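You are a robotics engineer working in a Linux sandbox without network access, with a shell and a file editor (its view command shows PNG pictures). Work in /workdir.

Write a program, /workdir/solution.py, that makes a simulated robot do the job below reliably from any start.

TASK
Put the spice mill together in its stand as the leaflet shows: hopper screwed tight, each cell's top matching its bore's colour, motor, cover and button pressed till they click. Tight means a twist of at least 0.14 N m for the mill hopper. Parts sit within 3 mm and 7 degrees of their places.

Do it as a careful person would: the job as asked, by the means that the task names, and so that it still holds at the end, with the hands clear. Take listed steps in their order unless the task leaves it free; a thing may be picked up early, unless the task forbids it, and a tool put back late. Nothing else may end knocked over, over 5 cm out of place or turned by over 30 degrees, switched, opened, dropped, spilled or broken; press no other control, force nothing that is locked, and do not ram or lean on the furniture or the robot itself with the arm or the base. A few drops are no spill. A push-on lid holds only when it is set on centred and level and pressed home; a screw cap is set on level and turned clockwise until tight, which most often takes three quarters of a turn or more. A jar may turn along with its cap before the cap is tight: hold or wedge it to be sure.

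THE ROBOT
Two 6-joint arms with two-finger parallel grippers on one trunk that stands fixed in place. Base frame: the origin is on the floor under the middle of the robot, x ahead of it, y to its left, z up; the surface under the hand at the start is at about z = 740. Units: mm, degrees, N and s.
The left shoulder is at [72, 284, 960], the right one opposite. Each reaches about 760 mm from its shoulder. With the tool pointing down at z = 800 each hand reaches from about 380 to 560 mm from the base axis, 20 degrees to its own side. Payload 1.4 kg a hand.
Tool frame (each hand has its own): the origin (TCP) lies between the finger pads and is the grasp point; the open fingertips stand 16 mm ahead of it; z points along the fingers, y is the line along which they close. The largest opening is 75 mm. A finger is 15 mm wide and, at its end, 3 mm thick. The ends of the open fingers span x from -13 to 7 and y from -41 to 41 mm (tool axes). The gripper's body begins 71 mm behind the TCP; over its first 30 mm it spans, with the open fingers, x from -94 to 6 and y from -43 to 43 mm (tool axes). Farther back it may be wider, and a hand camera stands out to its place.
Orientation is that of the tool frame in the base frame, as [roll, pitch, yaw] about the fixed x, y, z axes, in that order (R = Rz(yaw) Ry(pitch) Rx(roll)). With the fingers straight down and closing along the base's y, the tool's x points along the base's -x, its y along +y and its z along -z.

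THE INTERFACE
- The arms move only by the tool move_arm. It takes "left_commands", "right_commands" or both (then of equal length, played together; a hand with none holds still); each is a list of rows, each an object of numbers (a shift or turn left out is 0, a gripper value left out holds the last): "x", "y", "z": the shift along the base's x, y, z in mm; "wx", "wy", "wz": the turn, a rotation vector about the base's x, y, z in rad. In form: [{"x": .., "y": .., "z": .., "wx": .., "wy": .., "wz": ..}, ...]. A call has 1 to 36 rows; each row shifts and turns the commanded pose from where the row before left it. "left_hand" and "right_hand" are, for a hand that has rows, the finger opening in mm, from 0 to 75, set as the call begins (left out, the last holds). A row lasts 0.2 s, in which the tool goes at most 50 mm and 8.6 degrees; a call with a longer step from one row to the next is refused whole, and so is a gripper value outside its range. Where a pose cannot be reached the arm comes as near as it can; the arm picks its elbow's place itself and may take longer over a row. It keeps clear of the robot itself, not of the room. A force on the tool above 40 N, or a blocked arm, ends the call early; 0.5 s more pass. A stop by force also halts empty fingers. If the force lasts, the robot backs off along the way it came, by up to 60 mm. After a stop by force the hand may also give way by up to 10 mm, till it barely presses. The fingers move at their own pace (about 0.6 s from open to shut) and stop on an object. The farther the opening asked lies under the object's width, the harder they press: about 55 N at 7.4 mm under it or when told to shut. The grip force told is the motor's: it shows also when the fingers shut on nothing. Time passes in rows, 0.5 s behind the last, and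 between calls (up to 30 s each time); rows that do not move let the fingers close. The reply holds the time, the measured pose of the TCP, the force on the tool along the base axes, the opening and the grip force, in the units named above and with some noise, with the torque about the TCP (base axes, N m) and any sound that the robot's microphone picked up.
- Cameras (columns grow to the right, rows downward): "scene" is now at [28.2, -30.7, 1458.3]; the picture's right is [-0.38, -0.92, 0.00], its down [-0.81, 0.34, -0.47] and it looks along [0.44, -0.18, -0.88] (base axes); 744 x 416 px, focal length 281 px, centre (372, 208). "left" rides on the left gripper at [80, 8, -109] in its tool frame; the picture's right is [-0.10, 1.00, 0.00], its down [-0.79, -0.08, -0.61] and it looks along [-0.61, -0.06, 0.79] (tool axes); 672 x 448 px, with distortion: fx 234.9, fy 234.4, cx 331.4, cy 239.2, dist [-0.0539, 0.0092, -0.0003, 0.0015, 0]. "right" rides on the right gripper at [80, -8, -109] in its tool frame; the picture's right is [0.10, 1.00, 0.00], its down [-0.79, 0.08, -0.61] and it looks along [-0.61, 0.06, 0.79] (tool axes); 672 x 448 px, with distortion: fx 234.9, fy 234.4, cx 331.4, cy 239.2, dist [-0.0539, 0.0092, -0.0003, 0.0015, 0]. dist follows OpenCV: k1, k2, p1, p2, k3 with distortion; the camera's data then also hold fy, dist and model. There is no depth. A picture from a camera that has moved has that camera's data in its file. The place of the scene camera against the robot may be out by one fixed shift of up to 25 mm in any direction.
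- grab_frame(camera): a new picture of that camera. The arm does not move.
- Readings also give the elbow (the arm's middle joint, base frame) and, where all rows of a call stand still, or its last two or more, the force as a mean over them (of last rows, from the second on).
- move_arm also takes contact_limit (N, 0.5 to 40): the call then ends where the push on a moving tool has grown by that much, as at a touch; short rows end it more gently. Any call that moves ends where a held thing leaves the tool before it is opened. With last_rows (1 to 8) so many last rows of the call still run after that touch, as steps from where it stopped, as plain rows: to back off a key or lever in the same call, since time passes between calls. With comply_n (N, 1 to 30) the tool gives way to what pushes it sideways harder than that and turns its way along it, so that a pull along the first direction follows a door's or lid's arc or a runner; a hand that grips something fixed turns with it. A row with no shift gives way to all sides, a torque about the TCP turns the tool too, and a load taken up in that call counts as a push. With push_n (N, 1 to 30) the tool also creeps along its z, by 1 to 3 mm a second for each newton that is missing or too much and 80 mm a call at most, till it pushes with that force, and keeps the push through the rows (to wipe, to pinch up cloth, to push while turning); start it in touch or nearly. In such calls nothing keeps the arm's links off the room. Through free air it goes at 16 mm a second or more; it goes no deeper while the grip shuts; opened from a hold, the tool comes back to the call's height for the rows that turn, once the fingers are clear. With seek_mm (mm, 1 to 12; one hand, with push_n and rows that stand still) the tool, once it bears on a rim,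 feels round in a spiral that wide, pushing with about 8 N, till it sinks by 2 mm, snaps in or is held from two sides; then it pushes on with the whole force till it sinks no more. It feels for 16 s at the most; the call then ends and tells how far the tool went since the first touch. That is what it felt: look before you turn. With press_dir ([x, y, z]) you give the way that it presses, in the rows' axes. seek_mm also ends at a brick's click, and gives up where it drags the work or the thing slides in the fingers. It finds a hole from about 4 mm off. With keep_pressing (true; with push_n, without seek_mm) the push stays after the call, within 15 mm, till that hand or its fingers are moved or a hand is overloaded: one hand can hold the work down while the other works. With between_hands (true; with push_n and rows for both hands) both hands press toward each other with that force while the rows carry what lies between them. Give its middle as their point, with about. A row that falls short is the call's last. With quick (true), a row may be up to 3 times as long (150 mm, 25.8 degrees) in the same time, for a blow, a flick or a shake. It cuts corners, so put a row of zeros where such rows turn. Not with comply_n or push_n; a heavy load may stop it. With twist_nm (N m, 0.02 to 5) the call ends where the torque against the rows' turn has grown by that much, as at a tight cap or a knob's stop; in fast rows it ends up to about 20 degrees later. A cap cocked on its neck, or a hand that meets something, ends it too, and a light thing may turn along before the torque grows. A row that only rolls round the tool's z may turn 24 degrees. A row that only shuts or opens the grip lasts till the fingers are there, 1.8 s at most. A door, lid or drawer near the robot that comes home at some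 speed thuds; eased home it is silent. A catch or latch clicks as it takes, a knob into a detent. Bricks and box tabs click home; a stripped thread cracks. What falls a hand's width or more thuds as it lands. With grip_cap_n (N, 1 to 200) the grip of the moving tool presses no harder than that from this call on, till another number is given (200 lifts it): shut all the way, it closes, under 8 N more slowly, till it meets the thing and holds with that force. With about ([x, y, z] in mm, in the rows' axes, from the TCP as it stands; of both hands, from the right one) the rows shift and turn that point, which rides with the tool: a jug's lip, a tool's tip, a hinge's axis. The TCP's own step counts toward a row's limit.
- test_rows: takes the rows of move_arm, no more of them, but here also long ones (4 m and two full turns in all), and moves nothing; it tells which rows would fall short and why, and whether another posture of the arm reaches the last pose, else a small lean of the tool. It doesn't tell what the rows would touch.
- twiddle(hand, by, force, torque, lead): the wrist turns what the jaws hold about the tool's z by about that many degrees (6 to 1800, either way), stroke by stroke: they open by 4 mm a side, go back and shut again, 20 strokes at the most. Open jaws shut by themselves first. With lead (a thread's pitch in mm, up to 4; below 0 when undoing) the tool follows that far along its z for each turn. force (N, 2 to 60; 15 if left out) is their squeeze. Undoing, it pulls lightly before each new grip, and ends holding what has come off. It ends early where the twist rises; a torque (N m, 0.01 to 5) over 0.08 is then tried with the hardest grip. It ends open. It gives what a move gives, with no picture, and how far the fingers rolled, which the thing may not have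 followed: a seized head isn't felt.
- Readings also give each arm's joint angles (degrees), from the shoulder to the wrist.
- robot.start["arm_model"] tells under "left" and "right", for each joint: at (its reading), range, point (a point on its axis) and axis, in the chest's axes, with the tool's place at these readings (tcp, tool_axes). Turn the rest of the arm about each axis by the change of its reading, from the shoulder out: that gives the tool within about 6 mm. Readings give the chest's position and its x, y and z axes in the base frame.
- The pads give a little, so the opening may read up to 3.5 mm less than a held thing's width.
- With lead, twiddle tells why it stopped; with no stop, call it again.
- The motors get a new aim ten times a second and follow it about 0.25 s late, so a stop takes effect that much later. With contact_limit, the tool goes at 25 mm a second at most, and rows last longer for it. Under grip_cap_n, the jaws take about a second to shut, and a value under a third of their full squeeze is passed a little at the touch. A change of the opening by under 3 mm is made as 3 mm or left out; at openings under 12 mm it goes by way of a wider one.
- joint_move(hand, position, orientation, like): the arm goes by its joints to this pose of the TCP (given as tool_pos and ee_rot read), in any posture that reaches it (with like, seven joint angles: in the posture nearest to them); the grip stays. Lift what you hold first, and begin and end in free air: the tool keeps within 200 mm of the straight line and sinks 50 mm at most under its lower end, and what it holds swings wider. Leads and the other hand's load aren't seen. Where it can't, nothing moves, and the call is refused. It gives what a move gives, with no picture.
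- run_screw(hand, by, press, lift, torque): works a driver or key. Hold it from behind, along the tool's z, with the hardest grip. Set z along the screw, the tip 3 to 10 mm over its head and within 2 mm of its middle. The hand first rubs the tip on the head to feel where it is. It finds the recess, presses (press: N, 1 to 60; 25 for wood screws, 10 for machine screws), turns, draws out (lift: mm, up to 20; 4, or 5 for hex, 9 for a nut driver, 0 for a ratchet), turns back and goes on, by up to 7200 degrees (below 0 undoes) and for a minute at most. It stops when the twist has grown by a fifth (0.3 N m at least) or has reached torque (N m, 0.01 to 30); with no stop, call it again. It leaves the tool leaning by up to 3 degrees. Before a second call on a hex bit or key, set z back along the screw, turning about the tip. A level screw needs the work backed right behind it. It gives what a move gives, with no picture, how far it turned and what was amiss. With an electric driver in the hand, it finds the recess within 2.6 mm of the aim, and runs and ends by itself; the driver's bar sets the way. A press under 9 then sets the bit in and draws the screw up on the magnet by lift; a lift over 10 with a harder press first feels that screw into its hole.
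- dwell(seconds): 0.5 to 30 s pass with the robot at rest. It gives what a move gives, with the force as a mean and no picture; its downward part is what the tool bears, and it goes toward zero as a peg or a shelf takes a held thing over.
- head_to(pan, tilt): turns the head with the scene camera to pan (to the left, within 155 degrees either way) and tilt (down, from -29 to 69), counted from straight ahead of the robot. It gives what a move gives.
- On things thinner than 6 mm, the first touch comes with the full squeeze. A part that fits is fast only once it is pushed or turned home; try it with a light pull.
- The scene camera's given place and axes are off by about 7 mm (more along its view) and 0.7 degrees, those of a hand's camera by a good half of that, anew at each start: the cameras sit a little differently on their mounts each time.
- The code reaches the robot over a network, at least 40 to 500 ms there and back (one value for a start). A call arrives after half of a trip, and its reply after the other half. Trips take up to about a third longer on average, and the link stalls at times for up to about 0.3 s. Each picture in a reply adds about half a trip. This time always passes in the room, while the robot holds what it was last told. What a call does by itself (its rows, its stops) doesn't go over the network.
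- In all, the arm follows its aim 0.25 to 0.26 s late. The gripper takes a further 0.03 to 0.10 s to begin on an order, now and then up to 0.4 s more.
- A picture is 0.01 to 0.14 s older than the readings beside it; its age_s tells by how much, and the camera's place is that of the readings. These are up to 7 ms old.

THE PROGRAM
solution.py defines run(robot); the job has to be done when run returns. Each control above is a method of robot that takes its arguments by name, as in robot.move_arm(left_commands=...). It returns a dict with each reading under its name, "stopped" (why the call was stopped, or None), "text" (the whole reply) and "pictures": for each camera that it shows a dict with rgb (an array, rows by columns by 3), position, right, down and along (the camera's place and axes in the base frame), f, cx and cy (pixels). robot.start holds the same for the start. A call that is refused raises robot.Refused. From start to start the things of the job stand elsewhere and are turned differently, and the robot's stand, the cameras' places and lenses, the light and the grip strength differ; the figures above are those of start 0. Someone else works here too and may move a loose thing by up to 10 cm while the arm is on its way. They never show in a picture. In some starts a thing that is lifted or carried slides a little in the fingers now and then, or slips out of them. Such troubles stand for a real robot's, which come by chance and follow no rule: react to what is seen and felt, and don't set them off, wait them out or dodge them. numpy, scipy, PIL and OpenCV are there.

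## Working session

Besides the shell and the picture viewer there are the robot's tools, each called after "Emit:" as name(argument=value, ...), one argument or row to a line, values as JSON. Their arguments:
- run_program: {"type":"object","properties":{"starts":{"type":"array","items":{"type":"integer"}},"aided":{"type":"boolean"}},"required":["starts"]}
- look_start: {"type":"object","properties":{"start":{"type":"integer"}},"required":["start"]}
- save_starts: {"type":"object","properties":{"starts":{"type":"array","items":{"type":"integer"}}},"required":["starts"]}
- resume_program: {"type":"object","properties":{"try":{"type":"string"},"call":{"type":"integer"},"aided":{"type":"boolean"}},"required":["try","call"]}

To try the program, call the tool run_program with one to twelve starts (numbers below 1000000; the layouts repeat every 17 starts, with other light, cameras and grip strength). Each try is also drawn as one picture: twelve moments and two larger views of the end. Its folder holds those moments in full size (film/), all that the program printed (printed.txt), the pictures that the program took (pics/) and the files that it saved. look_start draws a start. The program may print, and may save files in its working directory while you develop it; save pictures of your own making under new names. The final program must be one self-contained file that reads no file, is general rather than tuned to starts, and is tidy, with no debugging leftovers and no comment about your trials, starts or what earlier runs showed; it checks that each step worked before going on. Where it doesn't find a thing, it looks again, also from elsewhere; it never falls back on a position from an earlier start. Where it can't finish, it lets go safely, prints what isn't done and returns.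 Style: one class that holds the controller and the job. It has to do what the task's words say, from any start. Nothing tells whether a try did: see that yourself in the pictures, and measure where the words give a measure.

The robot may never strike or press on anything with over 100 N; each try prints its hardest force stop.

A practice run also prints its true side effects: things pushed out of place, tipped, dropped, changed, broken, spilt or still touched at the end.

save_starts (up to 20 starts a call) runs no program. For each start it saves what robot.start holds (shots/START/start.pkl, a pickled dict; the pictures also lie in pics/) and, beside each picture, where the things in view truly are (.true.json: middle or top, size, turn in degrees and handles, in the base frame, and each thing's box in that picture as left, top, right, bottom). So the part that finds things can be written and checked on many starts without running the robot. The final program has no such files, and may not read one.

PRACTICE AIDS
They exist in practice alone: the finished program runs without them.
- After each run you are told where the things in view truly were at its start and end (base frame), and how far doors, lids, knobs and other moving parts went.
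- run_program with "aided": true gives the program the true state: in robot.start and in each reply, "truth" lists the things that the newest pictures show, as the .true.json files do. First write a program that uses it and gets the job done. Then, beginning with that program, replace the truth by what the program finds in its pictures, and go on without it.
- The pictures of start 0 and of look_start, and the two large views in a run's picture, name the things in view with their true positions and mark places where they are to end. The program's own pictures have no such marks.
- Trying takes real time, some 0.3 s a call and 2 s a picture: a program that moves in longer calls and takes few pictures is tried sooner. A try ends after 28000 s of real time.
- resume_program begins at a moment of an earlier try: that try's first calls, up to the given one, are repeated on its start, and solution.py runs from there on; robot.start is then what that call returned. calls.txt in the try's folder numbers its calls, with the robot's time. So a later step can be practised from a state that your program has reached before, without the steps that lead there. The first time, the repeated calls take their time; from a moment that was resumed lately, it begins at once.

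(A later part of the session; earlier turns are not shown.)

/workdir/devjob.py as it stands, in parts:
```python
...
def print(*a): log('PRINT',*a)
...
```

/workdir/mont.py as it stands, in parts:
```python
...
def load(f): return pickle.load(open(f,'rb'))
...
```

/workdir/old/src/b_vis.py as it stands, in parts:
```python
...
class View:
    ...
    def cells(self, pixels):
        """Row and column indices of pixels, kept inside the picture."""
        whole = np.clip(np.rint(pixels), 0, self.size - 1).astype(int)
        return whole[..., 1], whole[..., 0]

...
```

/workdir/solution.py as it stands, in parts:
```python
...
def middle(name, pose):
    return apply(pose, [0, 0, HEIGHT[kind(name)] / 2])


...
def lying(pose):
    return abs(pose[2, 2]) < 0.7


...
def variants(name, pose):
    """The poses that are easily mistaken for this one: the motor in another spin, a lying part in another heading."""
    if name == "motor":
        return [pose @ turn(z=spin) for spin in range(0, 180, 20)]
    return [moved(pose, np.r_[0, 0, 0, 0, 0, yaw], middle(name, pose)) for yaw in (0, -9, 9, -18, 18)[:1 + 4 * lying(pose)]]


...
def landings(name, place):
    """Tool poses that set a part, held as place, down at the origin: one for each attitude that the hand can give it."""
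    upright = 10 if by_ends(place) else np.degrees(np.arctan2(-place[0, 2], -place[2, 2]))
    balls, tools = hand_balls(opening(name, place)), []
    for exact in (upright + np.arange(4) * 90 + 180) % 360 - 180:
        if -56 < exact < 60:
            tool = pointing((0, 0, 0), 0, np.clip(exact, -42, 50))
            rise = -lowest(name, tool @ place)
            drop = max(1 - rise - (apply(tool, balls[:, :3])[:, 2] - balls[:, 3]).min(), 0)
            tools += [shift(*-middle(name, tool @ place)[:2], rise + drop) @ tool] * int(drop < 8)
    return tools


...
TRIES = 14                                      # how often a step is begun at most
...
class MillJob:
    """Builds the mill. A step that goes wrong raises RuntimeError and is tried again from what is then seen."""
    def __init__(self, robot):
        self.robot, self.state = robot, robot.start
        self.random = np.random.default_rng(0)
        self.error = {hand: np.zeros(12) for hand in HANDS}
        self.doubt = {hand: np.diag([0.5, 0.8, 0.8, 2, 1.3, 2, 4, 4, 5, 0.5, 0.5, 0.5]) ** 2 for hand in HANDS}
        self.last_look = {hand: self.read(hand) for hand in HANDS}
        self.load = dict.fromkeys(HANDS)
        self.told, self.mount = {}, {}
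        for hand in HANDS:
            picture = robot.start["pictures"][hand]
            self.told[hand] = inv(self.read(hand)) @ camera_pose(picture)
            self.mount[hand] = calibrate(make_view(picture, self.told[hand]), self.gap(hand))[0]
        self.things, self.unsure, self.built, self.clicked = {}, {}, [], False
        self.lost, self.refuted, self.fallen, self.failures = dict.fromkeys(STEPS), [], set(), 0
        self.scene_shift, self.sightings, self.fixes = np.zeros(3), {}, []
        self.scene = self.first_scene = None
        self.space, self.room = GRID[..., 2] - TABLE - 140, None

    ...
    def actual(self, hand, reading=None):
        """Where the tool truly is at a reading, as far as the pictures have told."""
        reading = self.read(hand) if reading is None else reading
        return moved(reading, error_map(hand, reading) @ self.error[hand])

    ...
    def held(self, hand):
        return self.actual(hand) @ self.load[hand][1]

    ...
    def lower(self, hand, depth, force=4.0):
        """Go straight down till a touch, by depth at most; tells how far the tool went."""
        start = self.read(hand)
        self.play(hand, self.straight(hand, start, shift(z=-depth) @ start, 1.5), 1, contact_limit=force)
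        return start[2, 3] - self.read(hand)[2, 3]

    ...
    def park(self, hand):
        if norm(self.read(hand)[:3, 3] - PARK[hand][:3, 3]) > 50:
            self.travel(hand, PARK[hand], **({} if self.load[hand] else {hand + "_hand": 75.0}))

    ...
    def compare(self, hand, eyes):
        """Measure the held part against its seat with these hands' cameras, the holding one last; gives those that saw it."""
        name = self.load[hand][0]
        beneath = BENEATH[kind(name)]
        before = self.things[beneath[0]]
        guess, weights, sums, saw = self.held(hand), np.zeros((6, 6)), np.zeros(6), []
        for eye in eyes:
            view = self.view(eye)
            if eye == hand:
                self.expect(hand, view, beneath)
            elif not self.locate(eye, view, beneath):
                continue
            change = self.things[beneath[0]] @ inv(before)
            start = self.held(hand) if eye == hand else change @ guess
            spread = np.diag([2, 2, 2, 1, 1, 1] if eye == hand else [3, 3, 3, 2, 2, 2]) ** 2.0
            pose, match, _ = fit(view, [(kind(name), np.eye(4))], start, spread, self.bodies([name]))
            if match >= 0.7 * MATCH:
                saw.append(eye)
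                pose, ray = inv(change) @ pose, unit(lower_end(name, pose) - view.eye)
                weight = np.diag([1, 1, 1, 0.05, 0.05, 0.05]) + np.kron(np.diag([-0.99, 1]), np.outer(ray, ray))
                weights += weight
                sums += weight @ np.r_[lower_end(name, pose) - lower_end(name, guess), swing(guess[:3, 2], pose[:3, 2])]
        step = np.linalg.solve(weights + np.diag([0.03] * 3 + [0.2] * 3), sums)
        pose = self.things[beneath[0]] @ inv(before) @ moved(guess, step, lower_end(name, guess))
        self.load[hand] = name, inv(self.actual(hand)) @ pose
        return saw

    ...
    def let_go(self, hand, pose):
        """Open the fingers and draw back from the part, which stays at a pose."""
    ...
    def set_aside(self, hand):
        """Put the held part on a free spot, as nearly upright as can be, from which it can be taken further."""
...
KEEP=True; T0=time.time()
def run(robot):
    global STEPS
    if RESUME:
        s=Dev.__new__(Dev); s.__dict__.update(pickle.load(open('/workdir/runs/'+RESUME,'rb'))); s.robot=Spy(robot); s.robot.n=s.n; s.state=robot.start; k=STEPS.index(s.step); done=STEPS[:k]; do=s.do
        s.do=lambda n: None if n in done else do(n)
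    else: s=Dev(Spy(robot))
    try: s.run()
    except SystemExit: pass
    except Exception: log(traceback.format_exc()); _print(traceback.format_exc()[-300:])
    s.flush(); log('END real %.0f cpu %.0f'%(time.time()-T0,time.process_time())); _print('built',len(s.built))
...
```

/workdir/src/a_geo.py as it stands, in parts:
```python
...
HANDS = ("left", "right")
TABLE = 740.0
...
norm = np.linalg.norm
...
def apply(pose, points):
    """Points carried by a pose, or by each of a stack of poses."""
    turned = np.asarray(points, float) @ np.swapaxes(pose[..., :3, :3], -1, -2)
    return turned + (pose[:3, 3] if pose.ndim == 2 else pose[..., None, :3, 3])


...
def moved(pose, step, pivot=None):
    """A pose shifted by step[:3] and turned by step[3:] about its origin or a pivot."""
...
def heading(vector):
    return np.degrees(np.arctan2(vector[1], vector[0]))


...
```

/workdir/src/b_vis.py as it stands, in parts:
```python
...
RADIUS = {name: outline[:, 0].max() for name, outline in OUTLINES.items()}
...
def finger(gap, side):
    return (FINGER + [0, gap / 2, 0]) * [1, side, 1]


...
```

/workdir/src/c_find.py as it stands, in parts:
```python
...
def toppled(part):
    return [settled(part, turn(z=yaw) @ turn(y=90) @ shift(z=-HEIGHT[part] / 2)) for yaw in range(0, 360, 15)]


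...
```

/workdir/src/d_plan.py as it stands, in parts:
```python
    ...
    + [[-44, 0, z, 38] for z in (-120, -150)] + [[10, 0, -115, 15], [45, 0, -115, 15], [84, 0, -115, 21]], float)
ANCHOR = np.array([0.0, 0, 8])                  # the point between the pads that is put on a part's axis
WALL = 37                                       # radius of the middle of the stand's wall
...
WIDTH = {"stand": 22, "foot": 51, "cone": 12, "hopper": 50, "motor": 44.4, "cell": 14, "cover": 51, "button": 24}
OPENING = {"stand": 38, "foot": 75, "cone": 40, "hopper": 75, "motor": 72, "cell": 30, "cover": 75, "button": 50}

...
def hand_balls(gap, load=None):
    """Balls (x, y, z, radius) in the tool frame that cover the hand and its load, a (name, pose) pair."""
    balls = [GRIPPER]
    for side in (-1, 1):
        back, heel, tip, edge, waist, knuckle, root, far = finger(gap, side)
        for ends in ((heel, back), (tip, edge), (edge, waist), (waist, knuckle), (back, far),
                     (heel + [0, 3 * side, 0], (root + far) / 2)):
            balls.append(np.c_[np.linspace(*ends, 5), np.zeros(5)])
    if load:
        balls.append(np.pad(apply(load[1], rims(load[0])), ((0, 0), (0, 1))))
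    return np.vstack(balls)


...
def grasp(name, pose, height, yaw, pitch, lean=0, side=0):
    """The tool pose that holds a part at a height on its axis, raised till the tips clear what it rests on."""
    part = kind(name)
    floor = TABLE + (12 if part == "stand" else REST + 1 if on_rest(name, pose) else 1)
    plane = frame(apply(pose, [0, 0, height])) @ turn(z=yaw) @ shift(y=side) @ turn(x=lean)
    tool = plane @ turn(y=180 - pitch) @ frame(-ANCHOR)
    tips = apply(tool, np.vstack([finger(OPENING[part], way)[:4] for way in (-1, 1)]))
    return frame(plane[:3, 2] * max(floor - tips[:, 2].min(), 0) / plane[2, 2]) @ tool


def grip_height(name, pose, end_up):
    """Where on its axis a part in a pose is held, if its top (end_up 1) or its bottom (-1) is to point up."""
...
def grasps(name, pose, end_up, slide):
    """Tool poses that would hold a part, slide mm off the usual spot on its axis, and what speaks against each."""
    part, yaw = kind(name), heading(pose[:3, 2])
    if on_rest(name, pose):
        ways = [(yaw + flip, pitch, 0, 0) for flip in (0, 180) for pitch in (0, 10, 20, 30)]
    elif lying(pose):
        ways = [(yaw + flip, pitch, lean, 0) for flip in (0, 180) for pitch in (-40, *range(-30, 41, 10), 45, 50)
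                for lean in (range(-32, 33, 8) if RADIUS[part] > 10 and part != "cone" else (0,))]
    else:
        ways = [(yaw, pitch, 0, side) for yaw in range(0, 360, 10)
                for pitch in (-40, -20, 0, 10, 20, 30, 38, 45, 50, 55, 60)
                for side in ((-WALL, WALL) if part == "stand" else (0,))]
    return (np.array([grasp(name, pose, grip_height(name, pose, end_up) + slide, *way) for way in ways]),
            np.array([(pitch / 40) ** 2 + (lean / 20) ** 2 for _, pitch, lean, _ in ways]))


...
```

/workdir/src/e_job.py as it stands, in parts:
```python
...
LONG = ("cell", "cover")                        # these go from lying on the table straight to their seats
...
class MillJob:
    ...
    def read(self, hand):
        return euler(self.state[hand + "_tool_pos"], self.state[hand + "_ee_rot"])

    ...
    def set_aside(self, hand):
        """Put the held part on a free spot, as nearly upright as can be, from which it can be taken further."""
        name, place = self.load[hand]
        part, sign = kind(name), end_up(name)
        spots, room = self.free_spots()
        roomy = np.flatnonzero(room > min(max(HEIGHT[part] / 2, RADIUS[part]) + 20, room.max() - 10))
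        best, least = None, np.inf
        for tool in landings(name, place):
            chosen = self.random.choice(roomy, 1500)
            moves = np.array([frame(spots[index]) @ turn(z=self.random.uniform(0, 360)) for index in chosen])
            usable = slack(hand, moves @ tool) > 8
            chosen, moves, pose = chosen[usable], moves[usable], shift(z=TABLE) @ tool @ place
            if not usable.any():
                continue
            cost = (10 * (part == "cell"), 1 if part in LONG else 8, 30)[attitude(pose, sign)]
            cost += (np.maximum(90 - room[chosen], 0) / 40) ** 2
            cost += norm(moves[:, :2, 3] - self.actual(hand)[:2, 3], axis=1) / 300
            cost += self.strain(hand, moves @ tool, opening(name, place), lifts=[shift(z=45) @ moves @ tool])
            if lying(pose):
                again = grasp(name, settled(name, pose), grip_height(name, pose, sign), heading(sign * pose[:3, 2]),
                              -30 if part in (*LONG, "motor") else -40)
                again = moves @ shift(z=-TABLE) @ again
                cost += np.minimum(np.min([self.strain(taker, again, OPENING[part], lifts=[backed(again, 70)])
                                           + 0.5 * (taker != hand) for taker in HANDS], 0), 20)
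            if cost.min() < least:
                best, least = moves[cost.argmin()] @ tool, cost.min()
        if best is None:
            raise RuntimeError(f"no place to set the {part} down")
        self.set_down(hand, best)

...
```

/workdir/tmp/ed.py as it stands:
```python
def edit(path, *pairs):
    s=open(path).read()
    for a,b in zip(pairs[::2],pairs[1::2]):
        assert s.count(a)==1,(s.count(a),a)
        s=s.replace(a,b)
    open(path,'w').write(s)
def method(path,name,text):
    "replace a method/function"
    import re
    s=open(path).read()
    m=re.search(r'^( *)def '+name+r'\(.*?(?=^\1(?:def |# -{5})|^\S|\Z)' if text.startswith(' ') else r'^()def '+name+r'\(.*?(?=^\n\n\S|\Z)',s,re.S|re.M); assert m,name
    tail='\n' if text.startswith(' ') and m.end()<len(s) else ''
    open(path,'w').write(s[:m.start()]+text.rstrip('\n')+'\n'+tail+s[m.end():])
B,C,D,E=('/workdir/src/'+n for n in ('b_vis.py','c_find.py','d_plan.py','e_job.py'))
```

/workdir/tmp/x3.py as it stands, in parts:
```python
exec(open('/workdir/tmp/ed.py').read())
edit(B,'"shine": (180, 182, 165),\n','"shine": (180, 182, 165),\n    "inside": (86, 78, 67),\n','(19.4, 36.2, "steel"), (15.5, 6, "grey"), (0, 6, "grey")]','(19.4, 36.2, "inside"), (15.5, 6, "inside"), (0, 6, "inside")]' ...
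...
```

```bash
cd /workdir && python - <<'E'
exec(open('/workdir/tmp/ed.py').read())
edit(D,
'''ANCHOR = np.array([0.0, 0, 8]) ''','''SPUR = np.array([-92.0, 0, -48])                # the rear corner of a finger
ANCHOR = np.array([0.0, 0, 8]) ''',
'''        for ends in ((heel, back), (tip, edge), (edge, waist), (waist, knuckle), (back, far),
                     (heel + [0, 3 * side, 0], (root + far) / 2)):
''','''        inner, outer = (SPUR + [0, side * (gap / 2 + thickness), 0] for thickness in (0, 22))
        for ends in ((heel, back), (tip, edge), (edge, waist), (waist, knuckle), (back, inner), (inner, outer),
                     (heel + [0, 3 * side, 0], (root + far) / 2)):
''',
'''    tips = apply(tool, np.vstack([finger(OPENING[part], way)[:4] for way in (-1, 1)]))
''','''    tips = apply(tool, np.vstack([SPUR, *(finger(OPENING[part], way)[:4] for way in (-1, 1))]))
''',
'''        ways = [(yaw + flip, pitch, lean, 0) for flip in (0, 180) for pitch in (-40, *range(-30, 41, 10), 45, 50)
                for lean in (range(-32, 33, 8) if RADIUS[part] > 10 and part != "cone" else (0,))]
''','''        ways = [(yaw + flip, pitch, lean, 0) for flip in (0, 180)
                for pitch in (*range(-30 if part in THIN else -40, 41, 10), 45, 50)
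                for lean in ((0,) if part in THIN else range(-32, 33, 8))]
''',
'''OPENING = {''','''THIN = ("cell", "cone")
OPENING = {''')
edit(E,'''-30 if part in (*LONG, "motor") else -40)''','''-40 if part in ("foot", "hopper") else -30)''')
E
python - <<'E'
from dev import *
for n in ('button','foot','cone','cell','cover','motor','hopper'):
    p=toppled(n)[0]
    print(n,[(pitch,round(grasp(n,p,grip_height(n,p,1),heading(p[:3,2]),pitch)[2,3]-740,1)) for pitch in (-40,-30,-20,0,45)])
E
grep -n "landings\|hand_balls" src/*.py | cut -c1-150
```

```text
button [(-40, np.float64(23.4)), (-30, np.float64(18.9)), (-20, np.float64(19.5)), (0, np.float64(20.0)), (45, np.float64(17.7))]
foot [(-40, np.float64(31.6)), (-30, np.float64(32.4)), (-20, np.float64(33.0)), (0, np.float64(33.5)), (45, np.float64(31.2))]
cone [(-40, np.float64(23.4)), (-30, np.float64(17.3)), (-20, np.float64(17.5)), (0, np.float64(17.3)), (45, np.float64(17.2))]
cell [(-40, np.float64(23.4)), (-30, np.float64(17.3)), (-20, np.float64(17.5)), (0, np.float64(17.3)), (45, np.float64(17.2))]
cover [(-40, np.float64(31.6)), (-30, np.float64(32.4)), (-20, np.float64(33.0)), (0, np.float64(33.5)), (45, np.float64(31.2))]
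motor [(-40, np.float64(29.2)), (-30, np.float64(30.0)), (-20, np.float64(30.6)), (0, np.float64(31.1)), (45, np.float64(28.7))]
hopper [(-40, np.float64(31.1)), (-30, np.float64(31.9)), (-20, np.float64(32.5)), (0, np.float64(33.0)), (45, np.float64(30.7))]
src/d_plan.py:35:def hand_balls(gap, load=None):
src/d_plan.py:128:def landings(name, place):
src/d_plan.py:131:    balls, tools = hand_balls(opening(name, place)), []
src/e_job.py:165:                                 hand_balls(self.gap(other), self.load[other]))
src/e_job.py:175:        carried = hand_balls(self.gap(hand), self.load[hand])
src/e_job.py:553:                room = self.clearance(hand, joints_for(hand, poses[left]), hand_balls(apart), skip)
src/e_job.py:583:                                                           for tool in landings(name, place))
src/e_job.py:715:        for tool in landings(name, place):
```

```bash
cd /workdir && python - <<'E'
exec(open('/workdir/tmp/ed.py').read())
A='/workdir/src/a_geo.py'
s=open(A).read()
if not s.startswith('"""'):
    open(A,'w').write('''"""Puts the spice mill together in its stand.

The head camera finds the parts and charts everything else on the table. The hand cameras then match models of the
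parts to their edges, which also tells how far each arm is from where its motors read. Each part is taken, set upright
if need be, lined up over its seat under both hands' cameras, lowered, looked at, and then screwed or pressed home.
"""
'''+s)
edit(C,'''    return [moved(pose, np.r_[0, 0, 0, 0, 0, yaw], middle(name, pose)) for yaw in (0, -9, 9, -18, 18)[:1 + 4 * lying(pose)]]
''','''    yaws = (0, -9, 9, -18, 18) if lying(pose) else (0,)
    return [moved(pose, np.r_[0, 0, 0, 0, 0, yaw], middle(name, pose)) for yaw in yaws]
''')
edit(D,'''    """Tool poses that set a part, held as place, down at the origin: one for each attitude that the hand can give it."""''',
'''    """Tool poses that set a part, held as place, down at the origin: one for each attitude it can be given."""''')
edit(E,'''        """Measure the held part against its seat with these hands' cameras, the holding one last; gives those that saw it."""''',
'''        """Measure the held part against its seat with these hands' cameras, its own last; gives those that saw it."""''',
'''        for hand in HANDS:
            if self.load[hand]:
                self.set_aside(hand)
        for hand in HANDS:
            self.park(hand)
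''','''        for hand in HANDS:
            if self.load[hand] and self.failures < TRIES // 2:
                self.set_aside(hand)
            elif self.load[hand]:
                self.lower(hand, self.actual(hand)[2, 3] - TABLE)
                self.let_go(hand, self.held(hand))
        for hand in HANDS:
            self.park(hand)
''')
open('/workdir/src/f_run.txt','w').write('''

def run(robot):
    MillJob(robot).run()
''')
E
cat > final.sh <<'E'
#!/bin/bash
cd /workdir; cat src/[a-e]_*.py src/f_run.txt > solution.py; python -c "import ast;ast.parse(open('solution.py').read())"; awk 'length>120{print FILENAME": "FNR": "length}' solution.py; wc -l solution.py
E
chmod +x final.sh; ./final.sh; python -m pyflakes solution.py; python - <<'E'
import re,ast
s=open('/workdir/solution.py').read()
t=ast.parse(s)
names=[n.name for n in ast.walk(t) if isinstance(n,ast.FunctionDef)]+[x.id for n in t.body if isinstance(n,ast.Assign) for x in n.targets if isinstance(x,ast.Name)]
print([n for n in names if len(re.findall(r'\b'+n+r'\b',s))<2])
E
```

```text
1925 solution.py
['__init__']
python3.13: No module named pyflakes
```

Emit:
run_program(
  starts=[103,104,106,108,110,114,115,116,117,102],
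)

```text
start 103: the program ran to its end; ended at 1057 s after 546 calls; force stops 0; side effects: none; picture: runs/046_start103/film.png
truly, at the start (base frame, mm): mill stand middle [522.0, 139.0, 751.0], turned -87.0 degrees; mill foot middle [633.0, 14.0, 762.0], turned -2.0 degrees; grinding cone middle [502.0, 270.0, 773.0], turned 55.0 degrees; battery cell middle [473.0, -12.0, 755.0], turned -96.0 degrees; battery cell middle [470.0, -45.0, 755.0], turned -96.0 degrees; battery cell middle [467.0, -79.0, 755.0], turned -96.0 degrees; battery cell middle [463.0, -113.0, 755.0], turned -96.0 degrees; mill hopper middle [370.0, -64.0, 760.0], turned 130.0 degrees; motor unit middle [559.0, -66.0, 769.0], turned 151.0 degrees; mill cover middle [630.0, 190.0, 765.0], turned -82.0 degrees; mill button middle [400.0, 147.0, 747.0], turned 8.0 degrees; cell rest middle [468.0, -62.0, 747.0], turned -96.0 degrees; whipping paddle middle [480.0, -335.0, 769.0], turned -75.0 degrees; drive spindle middle [450.0, -433.0, 777.0], turned -90.0 degrees; processor lid middle [650.0, -315.0, 765.0], turned 180.0 degrees
truly, at the end (base frame, mm): mill stand middle [323.0, 61.0, 751.0], turned -101.0 degrees; mill foot middle [323.0, 61.0, 770.0], turned -51.0 degrees; mill hopper middle [323.0, 61.0, 804.0], turned -58.0 degrees; motor unit middle [323.0, 61.0, 846.0], turned 173.0 degrees; mill cover middle [323.0, 61.0, 869.0], turned 116.0 degrees; mill button middle [323.0, 61.0, 909.0], turned -25.0 degrees; food pusher middle [450.0, -569.0, 767.0], turned -90.0 degrees; drive spindle middle [450.0, -433.0, 777.0], turned -90.0 degrees; paddle knob middle [450.0, -500.0, 748.0], turned 180.0 degrees
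The mill is put together.

start 104: the program ran to its end; ended at 979 s after 537 calls; force stops 0; side effects: none; picture: runs/046_start104/film.png
truly, at the start (base frame, mm): mill stand middle [632.0, 31.0, 751.0], turned -50.0 degrees; mill foot middle [489.0, 76.0, 762.0], turned 12.0 degrees; grinding cone middle [398.0, 95.0, 773.0], turned -33.0 degrees; battery cell middle [454.0, -63.0, 755.0], turned -86.0 degrees; battery cell middle [456.0, -97.0, 755.0], turned -86.0 degrees; battery cell middle [459.0, -131.0, 755.0], turned -86.0 degrees; battery cell middle [461.0, -165.0, 755.0], turned -86.0 degrees; mill hopper middle [481.0, 167.0, 760.0], turned 43.0 degrees; motor unit middle [596.0, -182.0, 769.0], turned -134.0 degrees; mill cover middle [599.0, 160.0, 765.0], turned 168.0 degrees; mill button middle [283.0, 137.0, 747.0], turned -101.0 degrees; cell rest middle [457.0, -114.0, 747.0], turned -86.0 degrees; whipping paddle middle [480.0, -335.0, 769.0], turned -75.0 degrees; drive spindle middle [450.0, -433.0, 777.0], turned -90.0 degrees
truly, at the end (base frame, mm): mill stand middle [323.0, -21.0, 751.0], turned -67.0 degrees; mill foot middle [323.0, -21.0, 770.0], turned -19.0 degrees; grinding cone middle [324.0, -21.0, 793.0], turned -50.0 degrees; mill hopper middle [323.0, -21.0, 804.0], turned 162.0 degrees; motor unit middle [323.0, -21.0, 846.0], turned -95.0 degrees; mill cover middle [323.0, -21.0, 869.0], turned 109.0 degrees; mill button middle [323.0, -21.0, 909.0], turned -61.0 degrees; food pusher middle [450.0, -569.0, 767.0], turned -90.0 degrees; drive spindle middle [450.0, -433.0, 777.0], turned -90.0 degrees; paddle knob middle [450.0, -500.0, 748.0], turned 180.0 degrees
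The mill is put together.

start 106: the program ran to its end; ended at 1143 s after 535 calls; force stops 0; side effects: none; picture: runs/046_start106/film.png
truly, at the start (base frame, mm): mill stand middle [588.0, 339.0, 751.0], turned 92.0 degrees; mill foot middle [640.0, 151.0, 762.0], turned -152.0 degrees; grinding cone middle [428.0, 331.0, 773.0], turned -102.0 degrees; battery cell middle [393.0, 142.0, 755.0], turned -66.0 degrees; battery cell middle [407.0, 111.0, 755.0], turned -66.0 degrees; battery cell middle [422.0, 80.0, 755.0], turned -66.0 degrees; battery cell middle [436.0, 49.0, 755.0], turned -66.0 degrees; mill hopper middle [582.0, 64.0, 760.0], turned 133.0 degrees; motor unit middle [540.0, 186.0, 769.0], turned 100.0 degrees; mill cover middle [571.0, -50.0, 765.0], turned -151.0 degrees; mill button middle [488.0, 301.0, 747.0], turned 110.0 degrees; drive spindle middle [450.0, -383.0, 777.0], turned -90.0 degrees; paddle knob middle [450.0, -450.0, 748.0], turned 180.0 degrees; whipping paddle middle [480.0, -285.0, 769.0], turned -75.0 degrees; food pusher middle [450.0, -519.0, 767.0], turned -90.0 degrees; processor base middle [575.0, -471.0, 807.0], turned -90.0 degrees
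truly, at the end (base frame, mm): mill stand middle [319.0, -50.0, 751.0], turned 26.0 degrees; mill foot middle [318.0, -50.0, 770.0], turned 148.0 degrees; grinding cone middle [318.0, -50.0, 793.0], turned -134.0 degrees; mill hopper middle [318.0, -50.0, 804.0], turned -72.0 degrees; motor unit middle [318.0, -50.0, 846.0], turned 47.0 degrees; mill cover middle [318.0, -50.0, 869.0], turned -131.0 degrees; mill button middle [318.0, -50.0, 909.0], turned 52.0 degrees; food pusher middle [450.0, -519.0, 767.0], turned -90.0 degrees; paddle knob middle [450.0, -450.0, 748.0], turned 180.0 degrees; drive spindle middle [450.0, -383.0, 777.0], turned -90.0 degrees
The mill is put together.

start 108: the program ran to its end; ended at 1269 s after 602 calls; force stops 0; side effects: none; picture: runs/046_start108/film.png
truly, at the start (base frame, mm): mill stand middle [332.0, 222.0, 751.0], turned -40.0 degrees; mill foot middle [642.0, 315.0, 762.0], turned 17.0 degrees; grinding cone middle [630.0, 104.0, 773.0], turned -98.0 degrees; battery cell middle [410.0, 84.0, 755.0], turned -117.0 degrees; battery cell middle [394.0, 54.0, 755.0], turned -117.0 degrees; battery cell middle [379.0, 24.0, 755.0], turned -117.0 degrees; battery cell middle [364.0, -7.0, 755.0], turned -117.0 degrees; mill hopper middle [610.0, 167.0, 760.0], turned 13.0 degrees; motor unit middle [540.0, -78.0, 769.0], turned 133.0 degrees; mill cover middle [561.0, 11.0, 765.0], turned 58.0 degrees; mill button middle [509.0, -184.0, 747.0], turned 9.0 degrees; drive spindle middle [450.0, -383.0, 777.0], turned -90.0 degrees; food pusher middle [450.0, -519.0, 767.0], turned -90.0 degrees; paddle knob middle [450.0, -450.0, 748.0], turned 180.0 degrees; cell rest middle [387.0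, 39.0, 747.0], turned -117.0 degrees; whipping paddle middle [480.0, -285.0, 769.0], turned -75.0 degrees
truly, at the end (base frame, mm): mill stand middle [342.0, -101.0, 751.0], turned -13.0 degrees; mill foot middle [342.0, -101.0, 770.0], turned -77.0 degrees; grinding cone middle [342.0, -101.0, 793.0], turned 169.0 degrees; mill hopper middle [342.0, -101.0, 804.0], turned 91.0 degrees; motor unit middle [342.0, -101.0, 846.0], turned 155.0 degrees; mill cover middle [342.0, -101.0, 869.0], turned 148.0 degrees; mill button middle [342.0, -101.0, 909.0], turned 39.0 degrees; food pusher middle [450.0, -519.0, 767.0], turned -90.0 degrees; paddle knob middle [450.0, -450.0, 748.0], turned 180.0 degrees; drive spindle middle [450.0, -383.0, 777.0], turned -90.0 degrees
Trouble: the stand slipped out of the fingers.
Trouble: the cell slipped out of the fingers.
The mill is put together.

start 110: the program ran to its end; ended at 1140 s after 541 calls; force stops 0; side effects: none; picture: runs/046_start110/film.png
truly, at the start (base frame, mm): mill stand middle [363.0, 201.0, 751.0], turned 122.0 degrees; mill foot middle [519.0, 206.0, 762.0], turned 144.0 degrees; grinding cone middle [617.0, 202.0, 773.0], turned -53.0 degrees; battery cell middle [468.0, -7.0, 755.0], turned -93.0 degrees; battery cell middle [466.0, -41.0, 755.0], turned -93.0 degrees; battery cell middle [464.0, -75.0, 755.0], turned -93.0 degrees; battery cell middle [462.0, -109.0, 755.0], turned -93.0 degrees; mill hopper middle [567.0, 293.0, 760.0], turned 115.0 degrees; motor unit middle [556.0, 24.0, 769.0], turned -50.0 degrees; mill cover middle [572.0, -81.0, 765.0], turned 105.0 degrees; mill button middle [305.0, 6.0, 747.0], turned -170.0 degrees; drive spindle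 middle [450.0, -433.0, 777.0], turned -90.0 degrees; paddle knob middle [450.0, -500.0, 748.0], turned 180.0 degrees; food pusher middle [450.0, -569.0, 767.0], turned -90.0 degrees; whipping paddle middle [480.0, -335.0, 769.0], turned -75.0 degrees; processor base middle [575.0, -521.0, 807.0], turned -90.0 degrees
truly, at the end (base frame, mm): mill stand middle [336.0, -85.0, 751.0], turned 156.0 degrees; mill foot middle [336.0, -85.0, 770.0], turned 116.0 degrees; grinding cone middle [335.0, -86.0, 793.0], turned -125.0 degrees; mill hopper middle [336.0, -85.0, 804.0], turned -122.0 degrees; motor unit middle [336.0, -85.0, 846.0], turned -29.0 degrees; mill cover middle [336.0, -85.0, 869.0], turned 134.0 degrees; mill button middle [336.0, -85.0, 909.0], turned 157.0 degrees; food pusher middle [450.0, -569.0, 767.0], turned -90.0 degrees; drive spindle middle [450.0, -433.0, 777.0], turned -90.0 degrees; paddle knob middle [450.0, -500.0, 748.0], turned 180.0 degrees
Trouble: the fingers did not close on the stand.
Trouble: the foot is not where it seemed to be.
Trouble: the cell is not where it seemed to be.
Trouble: the cell slipped out of the fingers.
The mill is put together.

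start 114: the program ran to its end; ended at 948 s after 520 calls; force stops 0; side effects: none; picture: runs/046_start114/film.png
truly, at the start (base frame, mm): mill stand middle [641.0, 20.0, 751.0], turned 3.0 degrees; mill foot middle [529.0, -4.0, 762.0], turned 18.0 degrees; grinding cone middle [481.0, 154.0, 773.0], turned 94.0 degrees; battery cell middle [470.0, -108.0, 755.0], turned -77.0 degrees; battery cell middle [477.0, -141.0, 755.0], turned -77.0 degrees; battery cell middle [485.0, -175.0, 755.0], turned -77.0 degrees; battery cell middle [492.0, -208.0, 755.0], turned -77.0 degrees; mill hopper middle [556.0, 212.0, 760.0], turned -50.0 degrees; motor unit middle [629.0, -143.0, 769.0], turned -161.0 degrees; mill cover middle [372.0, -58.0, 765.0], turned 10.0 degrees; mill button middle [392.0, 150.0, 747.0], turned -117.0 degrees; drive spindle middle [450.0, -483.0, 777.0], turned -90.0 degrees; paddle knob middle [450.0, -550.0, 748.0], turned 180.0 degrees; whipping paddle middle [480.0, -385.0, 769.0], turned -75.0 degrees; food pusher middle [450.0, -619.0, 767.0], turned -90.0 degrees; cell rest middle [481.0, -158.0, 747.0], turned -77.0 degrees
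truly, at the end (base frame, mm): mill stand middle [319.0, 70.0, 751.0], turned -17.0 degrees; mill foot middle [319.0, 71.0, 770.0], turned 20.0 degrees; grinding cone middle [319.0, 71.0, 793.0], turned 75.0 degrees; mill hopper middle [319.0, 71.0, 804.0], turned 121.0 degrees; motor unit middle [319.0, 71.0, 846.0], turned -154.0 degrees; mill cover middle [319.0, 71.0, 869.0], turned 141.0 degrees; mill button middle [319.0, 71.0, 909.0], turned -108.0 degrees; drive spindle middle [450.0, -483.0, 777.0], turned -90.0 degrees; food pusher middle [450.0, -619.0, 767.0], turned -90.0 degrees; paddle knob middle [450.0, -550.0, 748.0], turned 180.0 degrees
The mill is put together.

start 115: the program ran to its end; ended at 1185 s after 606 calls; force stops 0; side effects: none; picture: runs/046_start115/film.png
truly, at the start (base frame, mm): mill stand middle [568.0, 47.0, 751.0], turned -78.0 degrees; mill foot middle [582.0, 258.0, 762.0], turned 116.0 degrees; grinding cone middle [473.0, 157.0, 773.0], turned -72.0 degrees; battery cell middle [462.0, -70.0, 755.0], turned -95.0 degrees; battery cell middle [460.0, -104.0, 755.0], turned -95.0 degrees; battery cell middle [457.0, -138.0, 755.0], turned -95.0 degrees; battery cell middle [454.0, -172.0, 755.0], turned -95.0 degrees; mill hopper middle [379.0, 196.0, 760.0], turned 131.0 degrees; motor unit middle [691.0, 32.0, 769.0], turned 151.0 degrees; mill cover middle [611.0, -127.0, 765.0], turned 15.0 degrees; mill button middle [343.0, 47.0, 747.0], turned -1.0 degrees; drive spindle middle [450.0, -483.0, 777.0], turned -90.0 degrees; whipping paddle middle [480.0, -385.0, 769.0], turned -75.0 degrees; paddle knob middle [450.0, -550.0, 748.0], turned 180.0 degrees; food pusher middle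 [450.0, -619.0, 767.0], turned -90.0 degrees; cell rest middle [458.0, -121.0, 747.0], turned -95.0 degrees
truly, at the end (base frame, mm): mill stand middle [340.0, -69.0, 751.0], turned -79.0 degrees; mill foot middle [340.0, -70.0, 770.0], turned 24.0 degrees; grinding cone middle [339.0, -70.0, 793.0], turned 178.0 degrees; mill hopper middle [340.0, -70.0, 804.0], turned -91.0 degrees; motor unit middle [340.0, -70.0, 846.0], turned 123.0 degrees; mill cover middle [340.0, -70.0, 869.0], turned -135.0 degrees; mill button middle [340.0, -70.0, 909.0], turned 26.0 degrees; drive spindle middle [450.0, -483.0, 777.0], turned -90.0 degrees; food pusher middle [450.0, -619.0, 767.0], turned -90.0 degrees; paddle knob middle [450.0, -550.0, 748.0], turned 180.0 degrees
Trouble: the cell is not where it seemed to be.
Trouble: the fingers did not close on the cell.
Trouble: no free way for the right arm.
Trouble: the fingers did not close on the cell.
Trouble: the cell is not where it seemed to be.
Trouble: the fingers did not close on the cell.
The mill is put together.

start 116: the program ran to its end; ended at 1160 s after 590 calls; force stops 0; side effects: none; picture: runs/046_start116/film.png
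truly, at the start (base frame, mm): mill stand middle [657.0, 85.0, 751.0], turned 7.0 degrees; mill foot middle [644.0, -101.0, 762.0], turned 145.0 degrees; grinding cone middle [356.0, -83.0, 773.0], turned -160.0 degrees; battery cell middle [500.0, -39.0, 755.0], turned -121.0 degrees; battery cell middle [482.0, -68.0, 755.0], turned -121.0 degrees; battery cell middle [465.0, -97.0, 755.0], turned -121.0 degrees; battery cell middle [447.0, -126.0, 755.0], turned -121.0 degrees; mill hopper middle [512.0, 82.0, 760.0], turned 122.0 degrees; motor unit middle [549.0, 195.0, 769.0], turned 2.0 degrees; mill cover middle [619.0, -238.0, 765.0], turned -145.0 degrees; mill button middle [356.0, 77.0, 747.0], turned -35.0 degrees; drive spindle middle [450.0, -483.0, 777.0], turned -90.0 degrees; paddle knob middle [450.0, -550.0, 748.0], turned 180.0 degrees; whipping paddle middle [480.0, -385.0, 769.0], turned -75.0 degrees; food pusher middle [450.0, -619.0, 767.0], turned -90.0 degrees; processor base middle [575.0, -571.0, 807.0], turned -90.0 degrees
truly, at the end (base frame, mm): mill stand middle [299.0, 3.0, 751.0], turned -54.0 degrees; mill foot middle [298.0, 2.0, 770.0], turned 164.0 degrees; grinding cone middle [298.0, 2.0, 793.0], turned -138.0 degrees; mill hopper middle [298.0, 2.0, 804.0], turned -107.0 degrees; motor unit middle [298.0, 2.0, 846.0], turned -46.0 degrees; mill cover middle [298.0, 2.0, 869.0], turned -151.0 degrees; mill button middle [298.0, 2.0, 909.0], turned -36.0 degrees; drive spindle middle [450.0, -483.0, 777.0], turned -90.0 degrees; food pusher middle [450.0, -619.0, 767.0], turned -90.0 degrees; paddle knob middle [450.0, -550.0, 748.0], turned 180.0 degrees
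Trouble: the cover slipped out of the fingers.
Trouble: the cover slipped out of the fingers.
The mill is put together.

start 117: the program ran to its end; ended at 1025 s after 527 calls; force stops 0; side effects: none; picture: runs/046_start117/film.png
truly, at the start (base frame, mm): mill stand middle [599.0, 17.0, 751.0], turned 24.0 degrees; mill foot middle [358.0, 119.0, 762.0], turned -8.0 degrees; grinding cone middle [404.0, -98.0, 773.0], turned 178.0 degrees; battery cell middle [481.0, 38.0, 755.0], turned -91.0 degrees; battery cell middle [480.0, 4.0, 755.0], turned -91.0 degrees; battery cell middle [480.0, -30.0, 755.0], turned -91.0 degrees; battery cell middle [479.0, -64.0, 755.0], turned -91.0 degrees; mill hopper middle [613.0, 186.0, 760.0], turned 139.0 degrees; motor unit middle [484.0, -195.0, 769.0], turned 114.0 degrees; mill cover middle [633.0, -220.0, 765.0], turned -24.0 degrees; mill button middle [427.0, -277.0, 747.0], turned -108.0 degrees; cell rest middle [480.0, -13.0, 747.0], turned -91.0 degrees; whipping paddle middle [480.0, -385.0, 769.0], turned -75.0 degrees; drive spindle middle [450.0, -483.0, 777.0], turned -90.0 degrees
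truly, at the end (base frame, mm): mill stand middle [321.0, -24.0, 751.0], turned -21.0 degrees; mill foot middle [320.0, -24.0, 770.0], turned -35.0 degrees; grinding cone middle [321.0, -24.0, 793.0], turned 180.0 degrees; mill hopper middle [320.0, -24.0, 804.0], turned -118.0 degrees; motor unit middle [320.0, -24.0, 846.0], turned 164.0 degrees; mill cover middle [320.0, -24.0, 869.0], turned -131.0 degrees; mill button middle [320.0, -24.0, 909.0], turned -97.0 degrees; drive spindle middle [450.0, -483.0, 777.0], turned -90.0 degrees; food pusher middle [450.0, -619.0, 767.0], turned -90.0 degrees; paddle knob middle [450.0, -550.0, 748.0], turned 180.0 degrees
The mill is put together.

start 102: the program ran to its end; ended at 1076 s after 576 calls; force stops 0; side effects: none; picture: runs/046_start102/film.png
truly, at the start (base frame, mm): mill stand middle [375.0, -142.0, 751.0], turned 112.0 degrees; mill foot middle [668.0, -267.0, 762.0], turned 116.0 degrees; grinding cone middle [421.0, -452.0, 773.0], turned 97.0 degrees; battery cell middle [259.0, -291.0, 755.0], turned -104.0 degrees; battery cell middle [251.0, -324.0, 755.0], turned -104.0 degrees; battery cell middle [243.0, -357.0, 755.0], turned -104.0 degrees; battery cell middle [235.0, -390.0, 755.0], turned -104.0 degrees; mill hopper middle [397.0, -377.0, 760.0], turned 115.0 degrees; motor unit middle [538.0, -232.0, 769.0], turned -101.0 degrees; mill cover middle [326.0, -532.0, 765.0], turned -109.0 degrees; mill button middle [409.0, -586.0, 747.0], turned -30.0 degrees; whipping paddle middle [103.0, -576.0, 769.0], turned -120.0 degrees; drive spindle middle [12.0, -624.0, 777.0], turned -135.0 degrees; processor lid middle [237.0, -682.0, 765.0], turned 135.0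 degrees; processor base middle [38.0, -775.0, 807.0], turned -135.0 degrees; cell rest middle [247.0, -341.0, 747.0], turned -104.0 degrees
truly, at the end (base frame, mm): mill stand middle [337.0, -74.0, 751.0], turned 128.0 degrees; mill foot middle [337.0, -75.0, 770.0], turned 156.0 degrees; grinding cone middle [337.0, -74.0, 793.0], turned 91.0 degrees; mill hopper middle [337.0, -75.0, 804.0], turned -72.0 degrees; motor unit middle [337.0, -75.0, 846.0], turned -56.0 degrees; mill cover middle [337.0, -75.0, 869.0], turned -159.0 degrees; mill button middle [337.0, -75.0, 909.0], turned 20.0 degrees; whipping paddle middle [103.0, -576.0, 769.0], turned -120.0 degrees; drive spindle middle [12.0, -624.0, 777.0], turned -135.0 degrees; processor base middle [38.0, -775.0, 807.0], turned -135.0 degrees; processor lid middle [237.0, -682.0, 765.0], turned 135.0 degrees; paddle knob middle [-35.0, -672.0, 748.0], turned 135.0 degrees; cell rest middle [246.0, -335.0, 747.0], turned -104.0 degrees; food pusher middle [-84.0, -721.0, 767.0], turned -135.0 degrees
Trouble: the foot is not where it seemed to be.
Trouble: the fingers did not close on the hopper.
The mill is put together.
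```

```bash
cd /workdir && ls runs/046_start103/pics | grep png | tr '\n' ' ' | cut -c1-2500; echo; cat runs/046_start103/pics/$(ls runs/046_start103/pics | grep json | tail -1) | cut -c1-600; head -5 runs/046_start103/calls.txt | cut -c1-200
```

```text
000_left.png 000_right.png 000_scene.png 004_scene.png 007_left.png 009_left.png 012_left.png 019_left.png 028_left.png 031_left.png 036_right.png 039_scene.png 042_left.png 044_left.png 053_left.png 055_left.png 064_right.png 065_left.png 069_right.png 070_left.png 076_right.png 080_scene.png 082_left.png 085_left.png 092_left.png 094_left.png 103_right.png 104_left.png 110_right.png 114_scene.png 116_right.png 120_right.png 126_right.png 129_right.png 138_left.png 139_right.png 146_left.png 147_right.png 151_left.png 152_right.png 158_left.png 163_left.png 199_left.png 202_scene.png 204_right.png 206_right.png 213_right.png 215_right.png 219_left.png 220_right.png 224_left.png 225_right.png 231_left.png 236_left.png 247_scene.png 249_right.png 251_right.png 257_right.png 266_right.png 268_right.png 274_right.png 277_right.png 285_left.png 286_right.png 293_left.png 294_right.png 301_left.png 302_right.png 309_left.png 312_scene.png 314_right.png 316_right.png 323_right.png 332_right.png 334_right.png 341_right.png 343_right.png 352_left.png 353_right.png 360_left.png 361_right.png 364_left.png 365_right.png 371_left.png 374_scene.png 376_right.png 378_right.png 384_right.png 393_right.png 395_right.png 402_right.png 404_right.png 412_left.png 413_right.png 417_left.png 418_right.png 427_left.png 428_right.png 433_left.png 434_right.png 439_left.png 442_scene.png 444_right.png 446_right.png 455_right.png 463_right.png 466_right.png 472_right.png 474_right.png 479_left.png 480_right.png 483_left.png 484_right.png 486_left.png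 487_right.png 492_left.png 493_right.png 497_scene.png 499_left.png 501_left.png 507_left.png 509_left.png 513_right.png 514_left.png 516_right.png 517_left.png 525_right.png 526_left.png 531_right.png 535_left.png 546_scene.png 548_left.png 551_left.png 557_left.png 559_left.png 564_right.png 565_left.png 571_right.png 572_left.png 575_right.png 576_left.png 582_right.png 586_left.png 

{"position": [261.8, 120.0, 1063.2], "right": [0.7523, 0.6587, -0.0153], "down": [0.5017, -0.5575, 0.6615], "along": [0.4272, -0.5053, -0.7498], "f": 234.9, "cx": 331.4, "cy": 239.2, "fy": 234.4, "dist": [-0.0539, 0.0092, -0.0003, 0.0015, 0], "model": "radial", "age_s": 0.015}
1 4.3 s move_arm
2 8.6 s move_arm
3 8.8 s grab_frame
4 39.4 s move_arm
5 39.6 s grab_frame
```

```bash
cd /workdir && cat > cells.py <<'E'
"""cells.py run: for each try, the hand picture that shows most of the four cells' tops before the cover goes on."""
import sys,glob,json,re,numpy as np,cv2
run=sys.argv[1]; XY=json.loads(sys.argv[2]); tiles=[]
for d in sorted(glob.glob(f'runs/{run}_*')):
    n=d.split('start')[1]
    if n not in XY: continue
    P=np.array([*XY[n],893.]); fs=sorted(glob.glob(d+'/pics/*.png'),key=lambda f:int(re.findall(r'(\d+)_\w+\.png',f)[0])); rows=[]
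    for f in fs:
        c=json.load(open(f[:-3]+'json')); R=np.array([c['right'],c['down'],c['along']]); q=R@(P-c['position']); u=q[:2]/q[2]*c['f']+[c['cx'],c['cy']]
        rows.append((f,u,q[2],np.linalg.norm(q)))
    def crop(f,u,z,r):
        k=300/(80*(281 if 'scene' in f else 235)/z); M=np.array([[k,0,150-k*u[0]],[0,k,150-k*u[1]]]); return cv2.warpAffine(cv2.imread(f),M,(300,300),flags=cv2.INTER_CUBIC)
    def red(a):
        a=a[90:210,90:210].astype(float); return ((a[...,2]>1.9*a[...,1])&(a[...,2]>60)).mean()
    sc=[i for i,r in enumerate(rows) if 'scene' in r[0]]; i=[i for i in sc if red(crop(*rows[i]))>0.03][-1]
    j=[j for j in range(i) if 'scene' not in rows[j][0] and rows[j][3]<260 and rows[j][2]>50][-1]
    t=np.vstack([crop(*rows[i]),crop(*rows[j])]); cv2.putText(t,n,(5,25),0,.8,(0,255,255),2); tiles.append(t)
tiles+=[0*tiles[0]]*(-len(tiles)%6)
cv2.imwrite('tmp/cells.png',np.vstack([np.hstack(tiles[i:i+6]) for i in range(0,len(tiles),6)]))
E
python cells.py 046 '{"103":[323,61],"104":[323,-21],"106":[318,-50],"108":[342,-101],"110":[336,-85],"114":[319,71],"115":[340,-70],"116":[298,2],"117":[320,-24],"102":[337,-75]}'
```

```text
Traceback (most recent call last):
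  File "/workdir/cells.py", line 15, in <module>
    sc=[i for i,r in enumerate(rows) if 'scene' in r[0]]; i=[i for i in sc if red(crop(*rows[i]))>0.03][-1]
                                                            ~~~~~~~~~~~~~~~~~~~~~~~~~~~~~~~~~~~~~~~~~~~^^^^
IndexError: list index out of range
```

View /workdir/tmp/cells.png

```text
The path /workdir/tmp/cells.png does not exist. Please provide a valid path.
```

```bash
cd /workdir && sed -i 's/a=a\[90:210,90:210\].astype(float); return ((a\[...,2\]>1.9\*a\[...,1\])&(a\[...,2\]>60)).mean()/a=a[40:260,40:260].astype(float); return ((a[...,2]>1.8*a[...,1])\&(a[...,2]>60)).mean()/; s/>0.03\]/>0.015]/' cells.py && python cells.py 046 '{"103":[323,61],"104":[323,-21],"106":[318,-50],"108":[342,-101],"110":[336,-85],"114":[319,71],"115":[340,-70],"116":[298,2],"117":[320,-24],"102":[337,-75]}'
```

```text
(no output)
```

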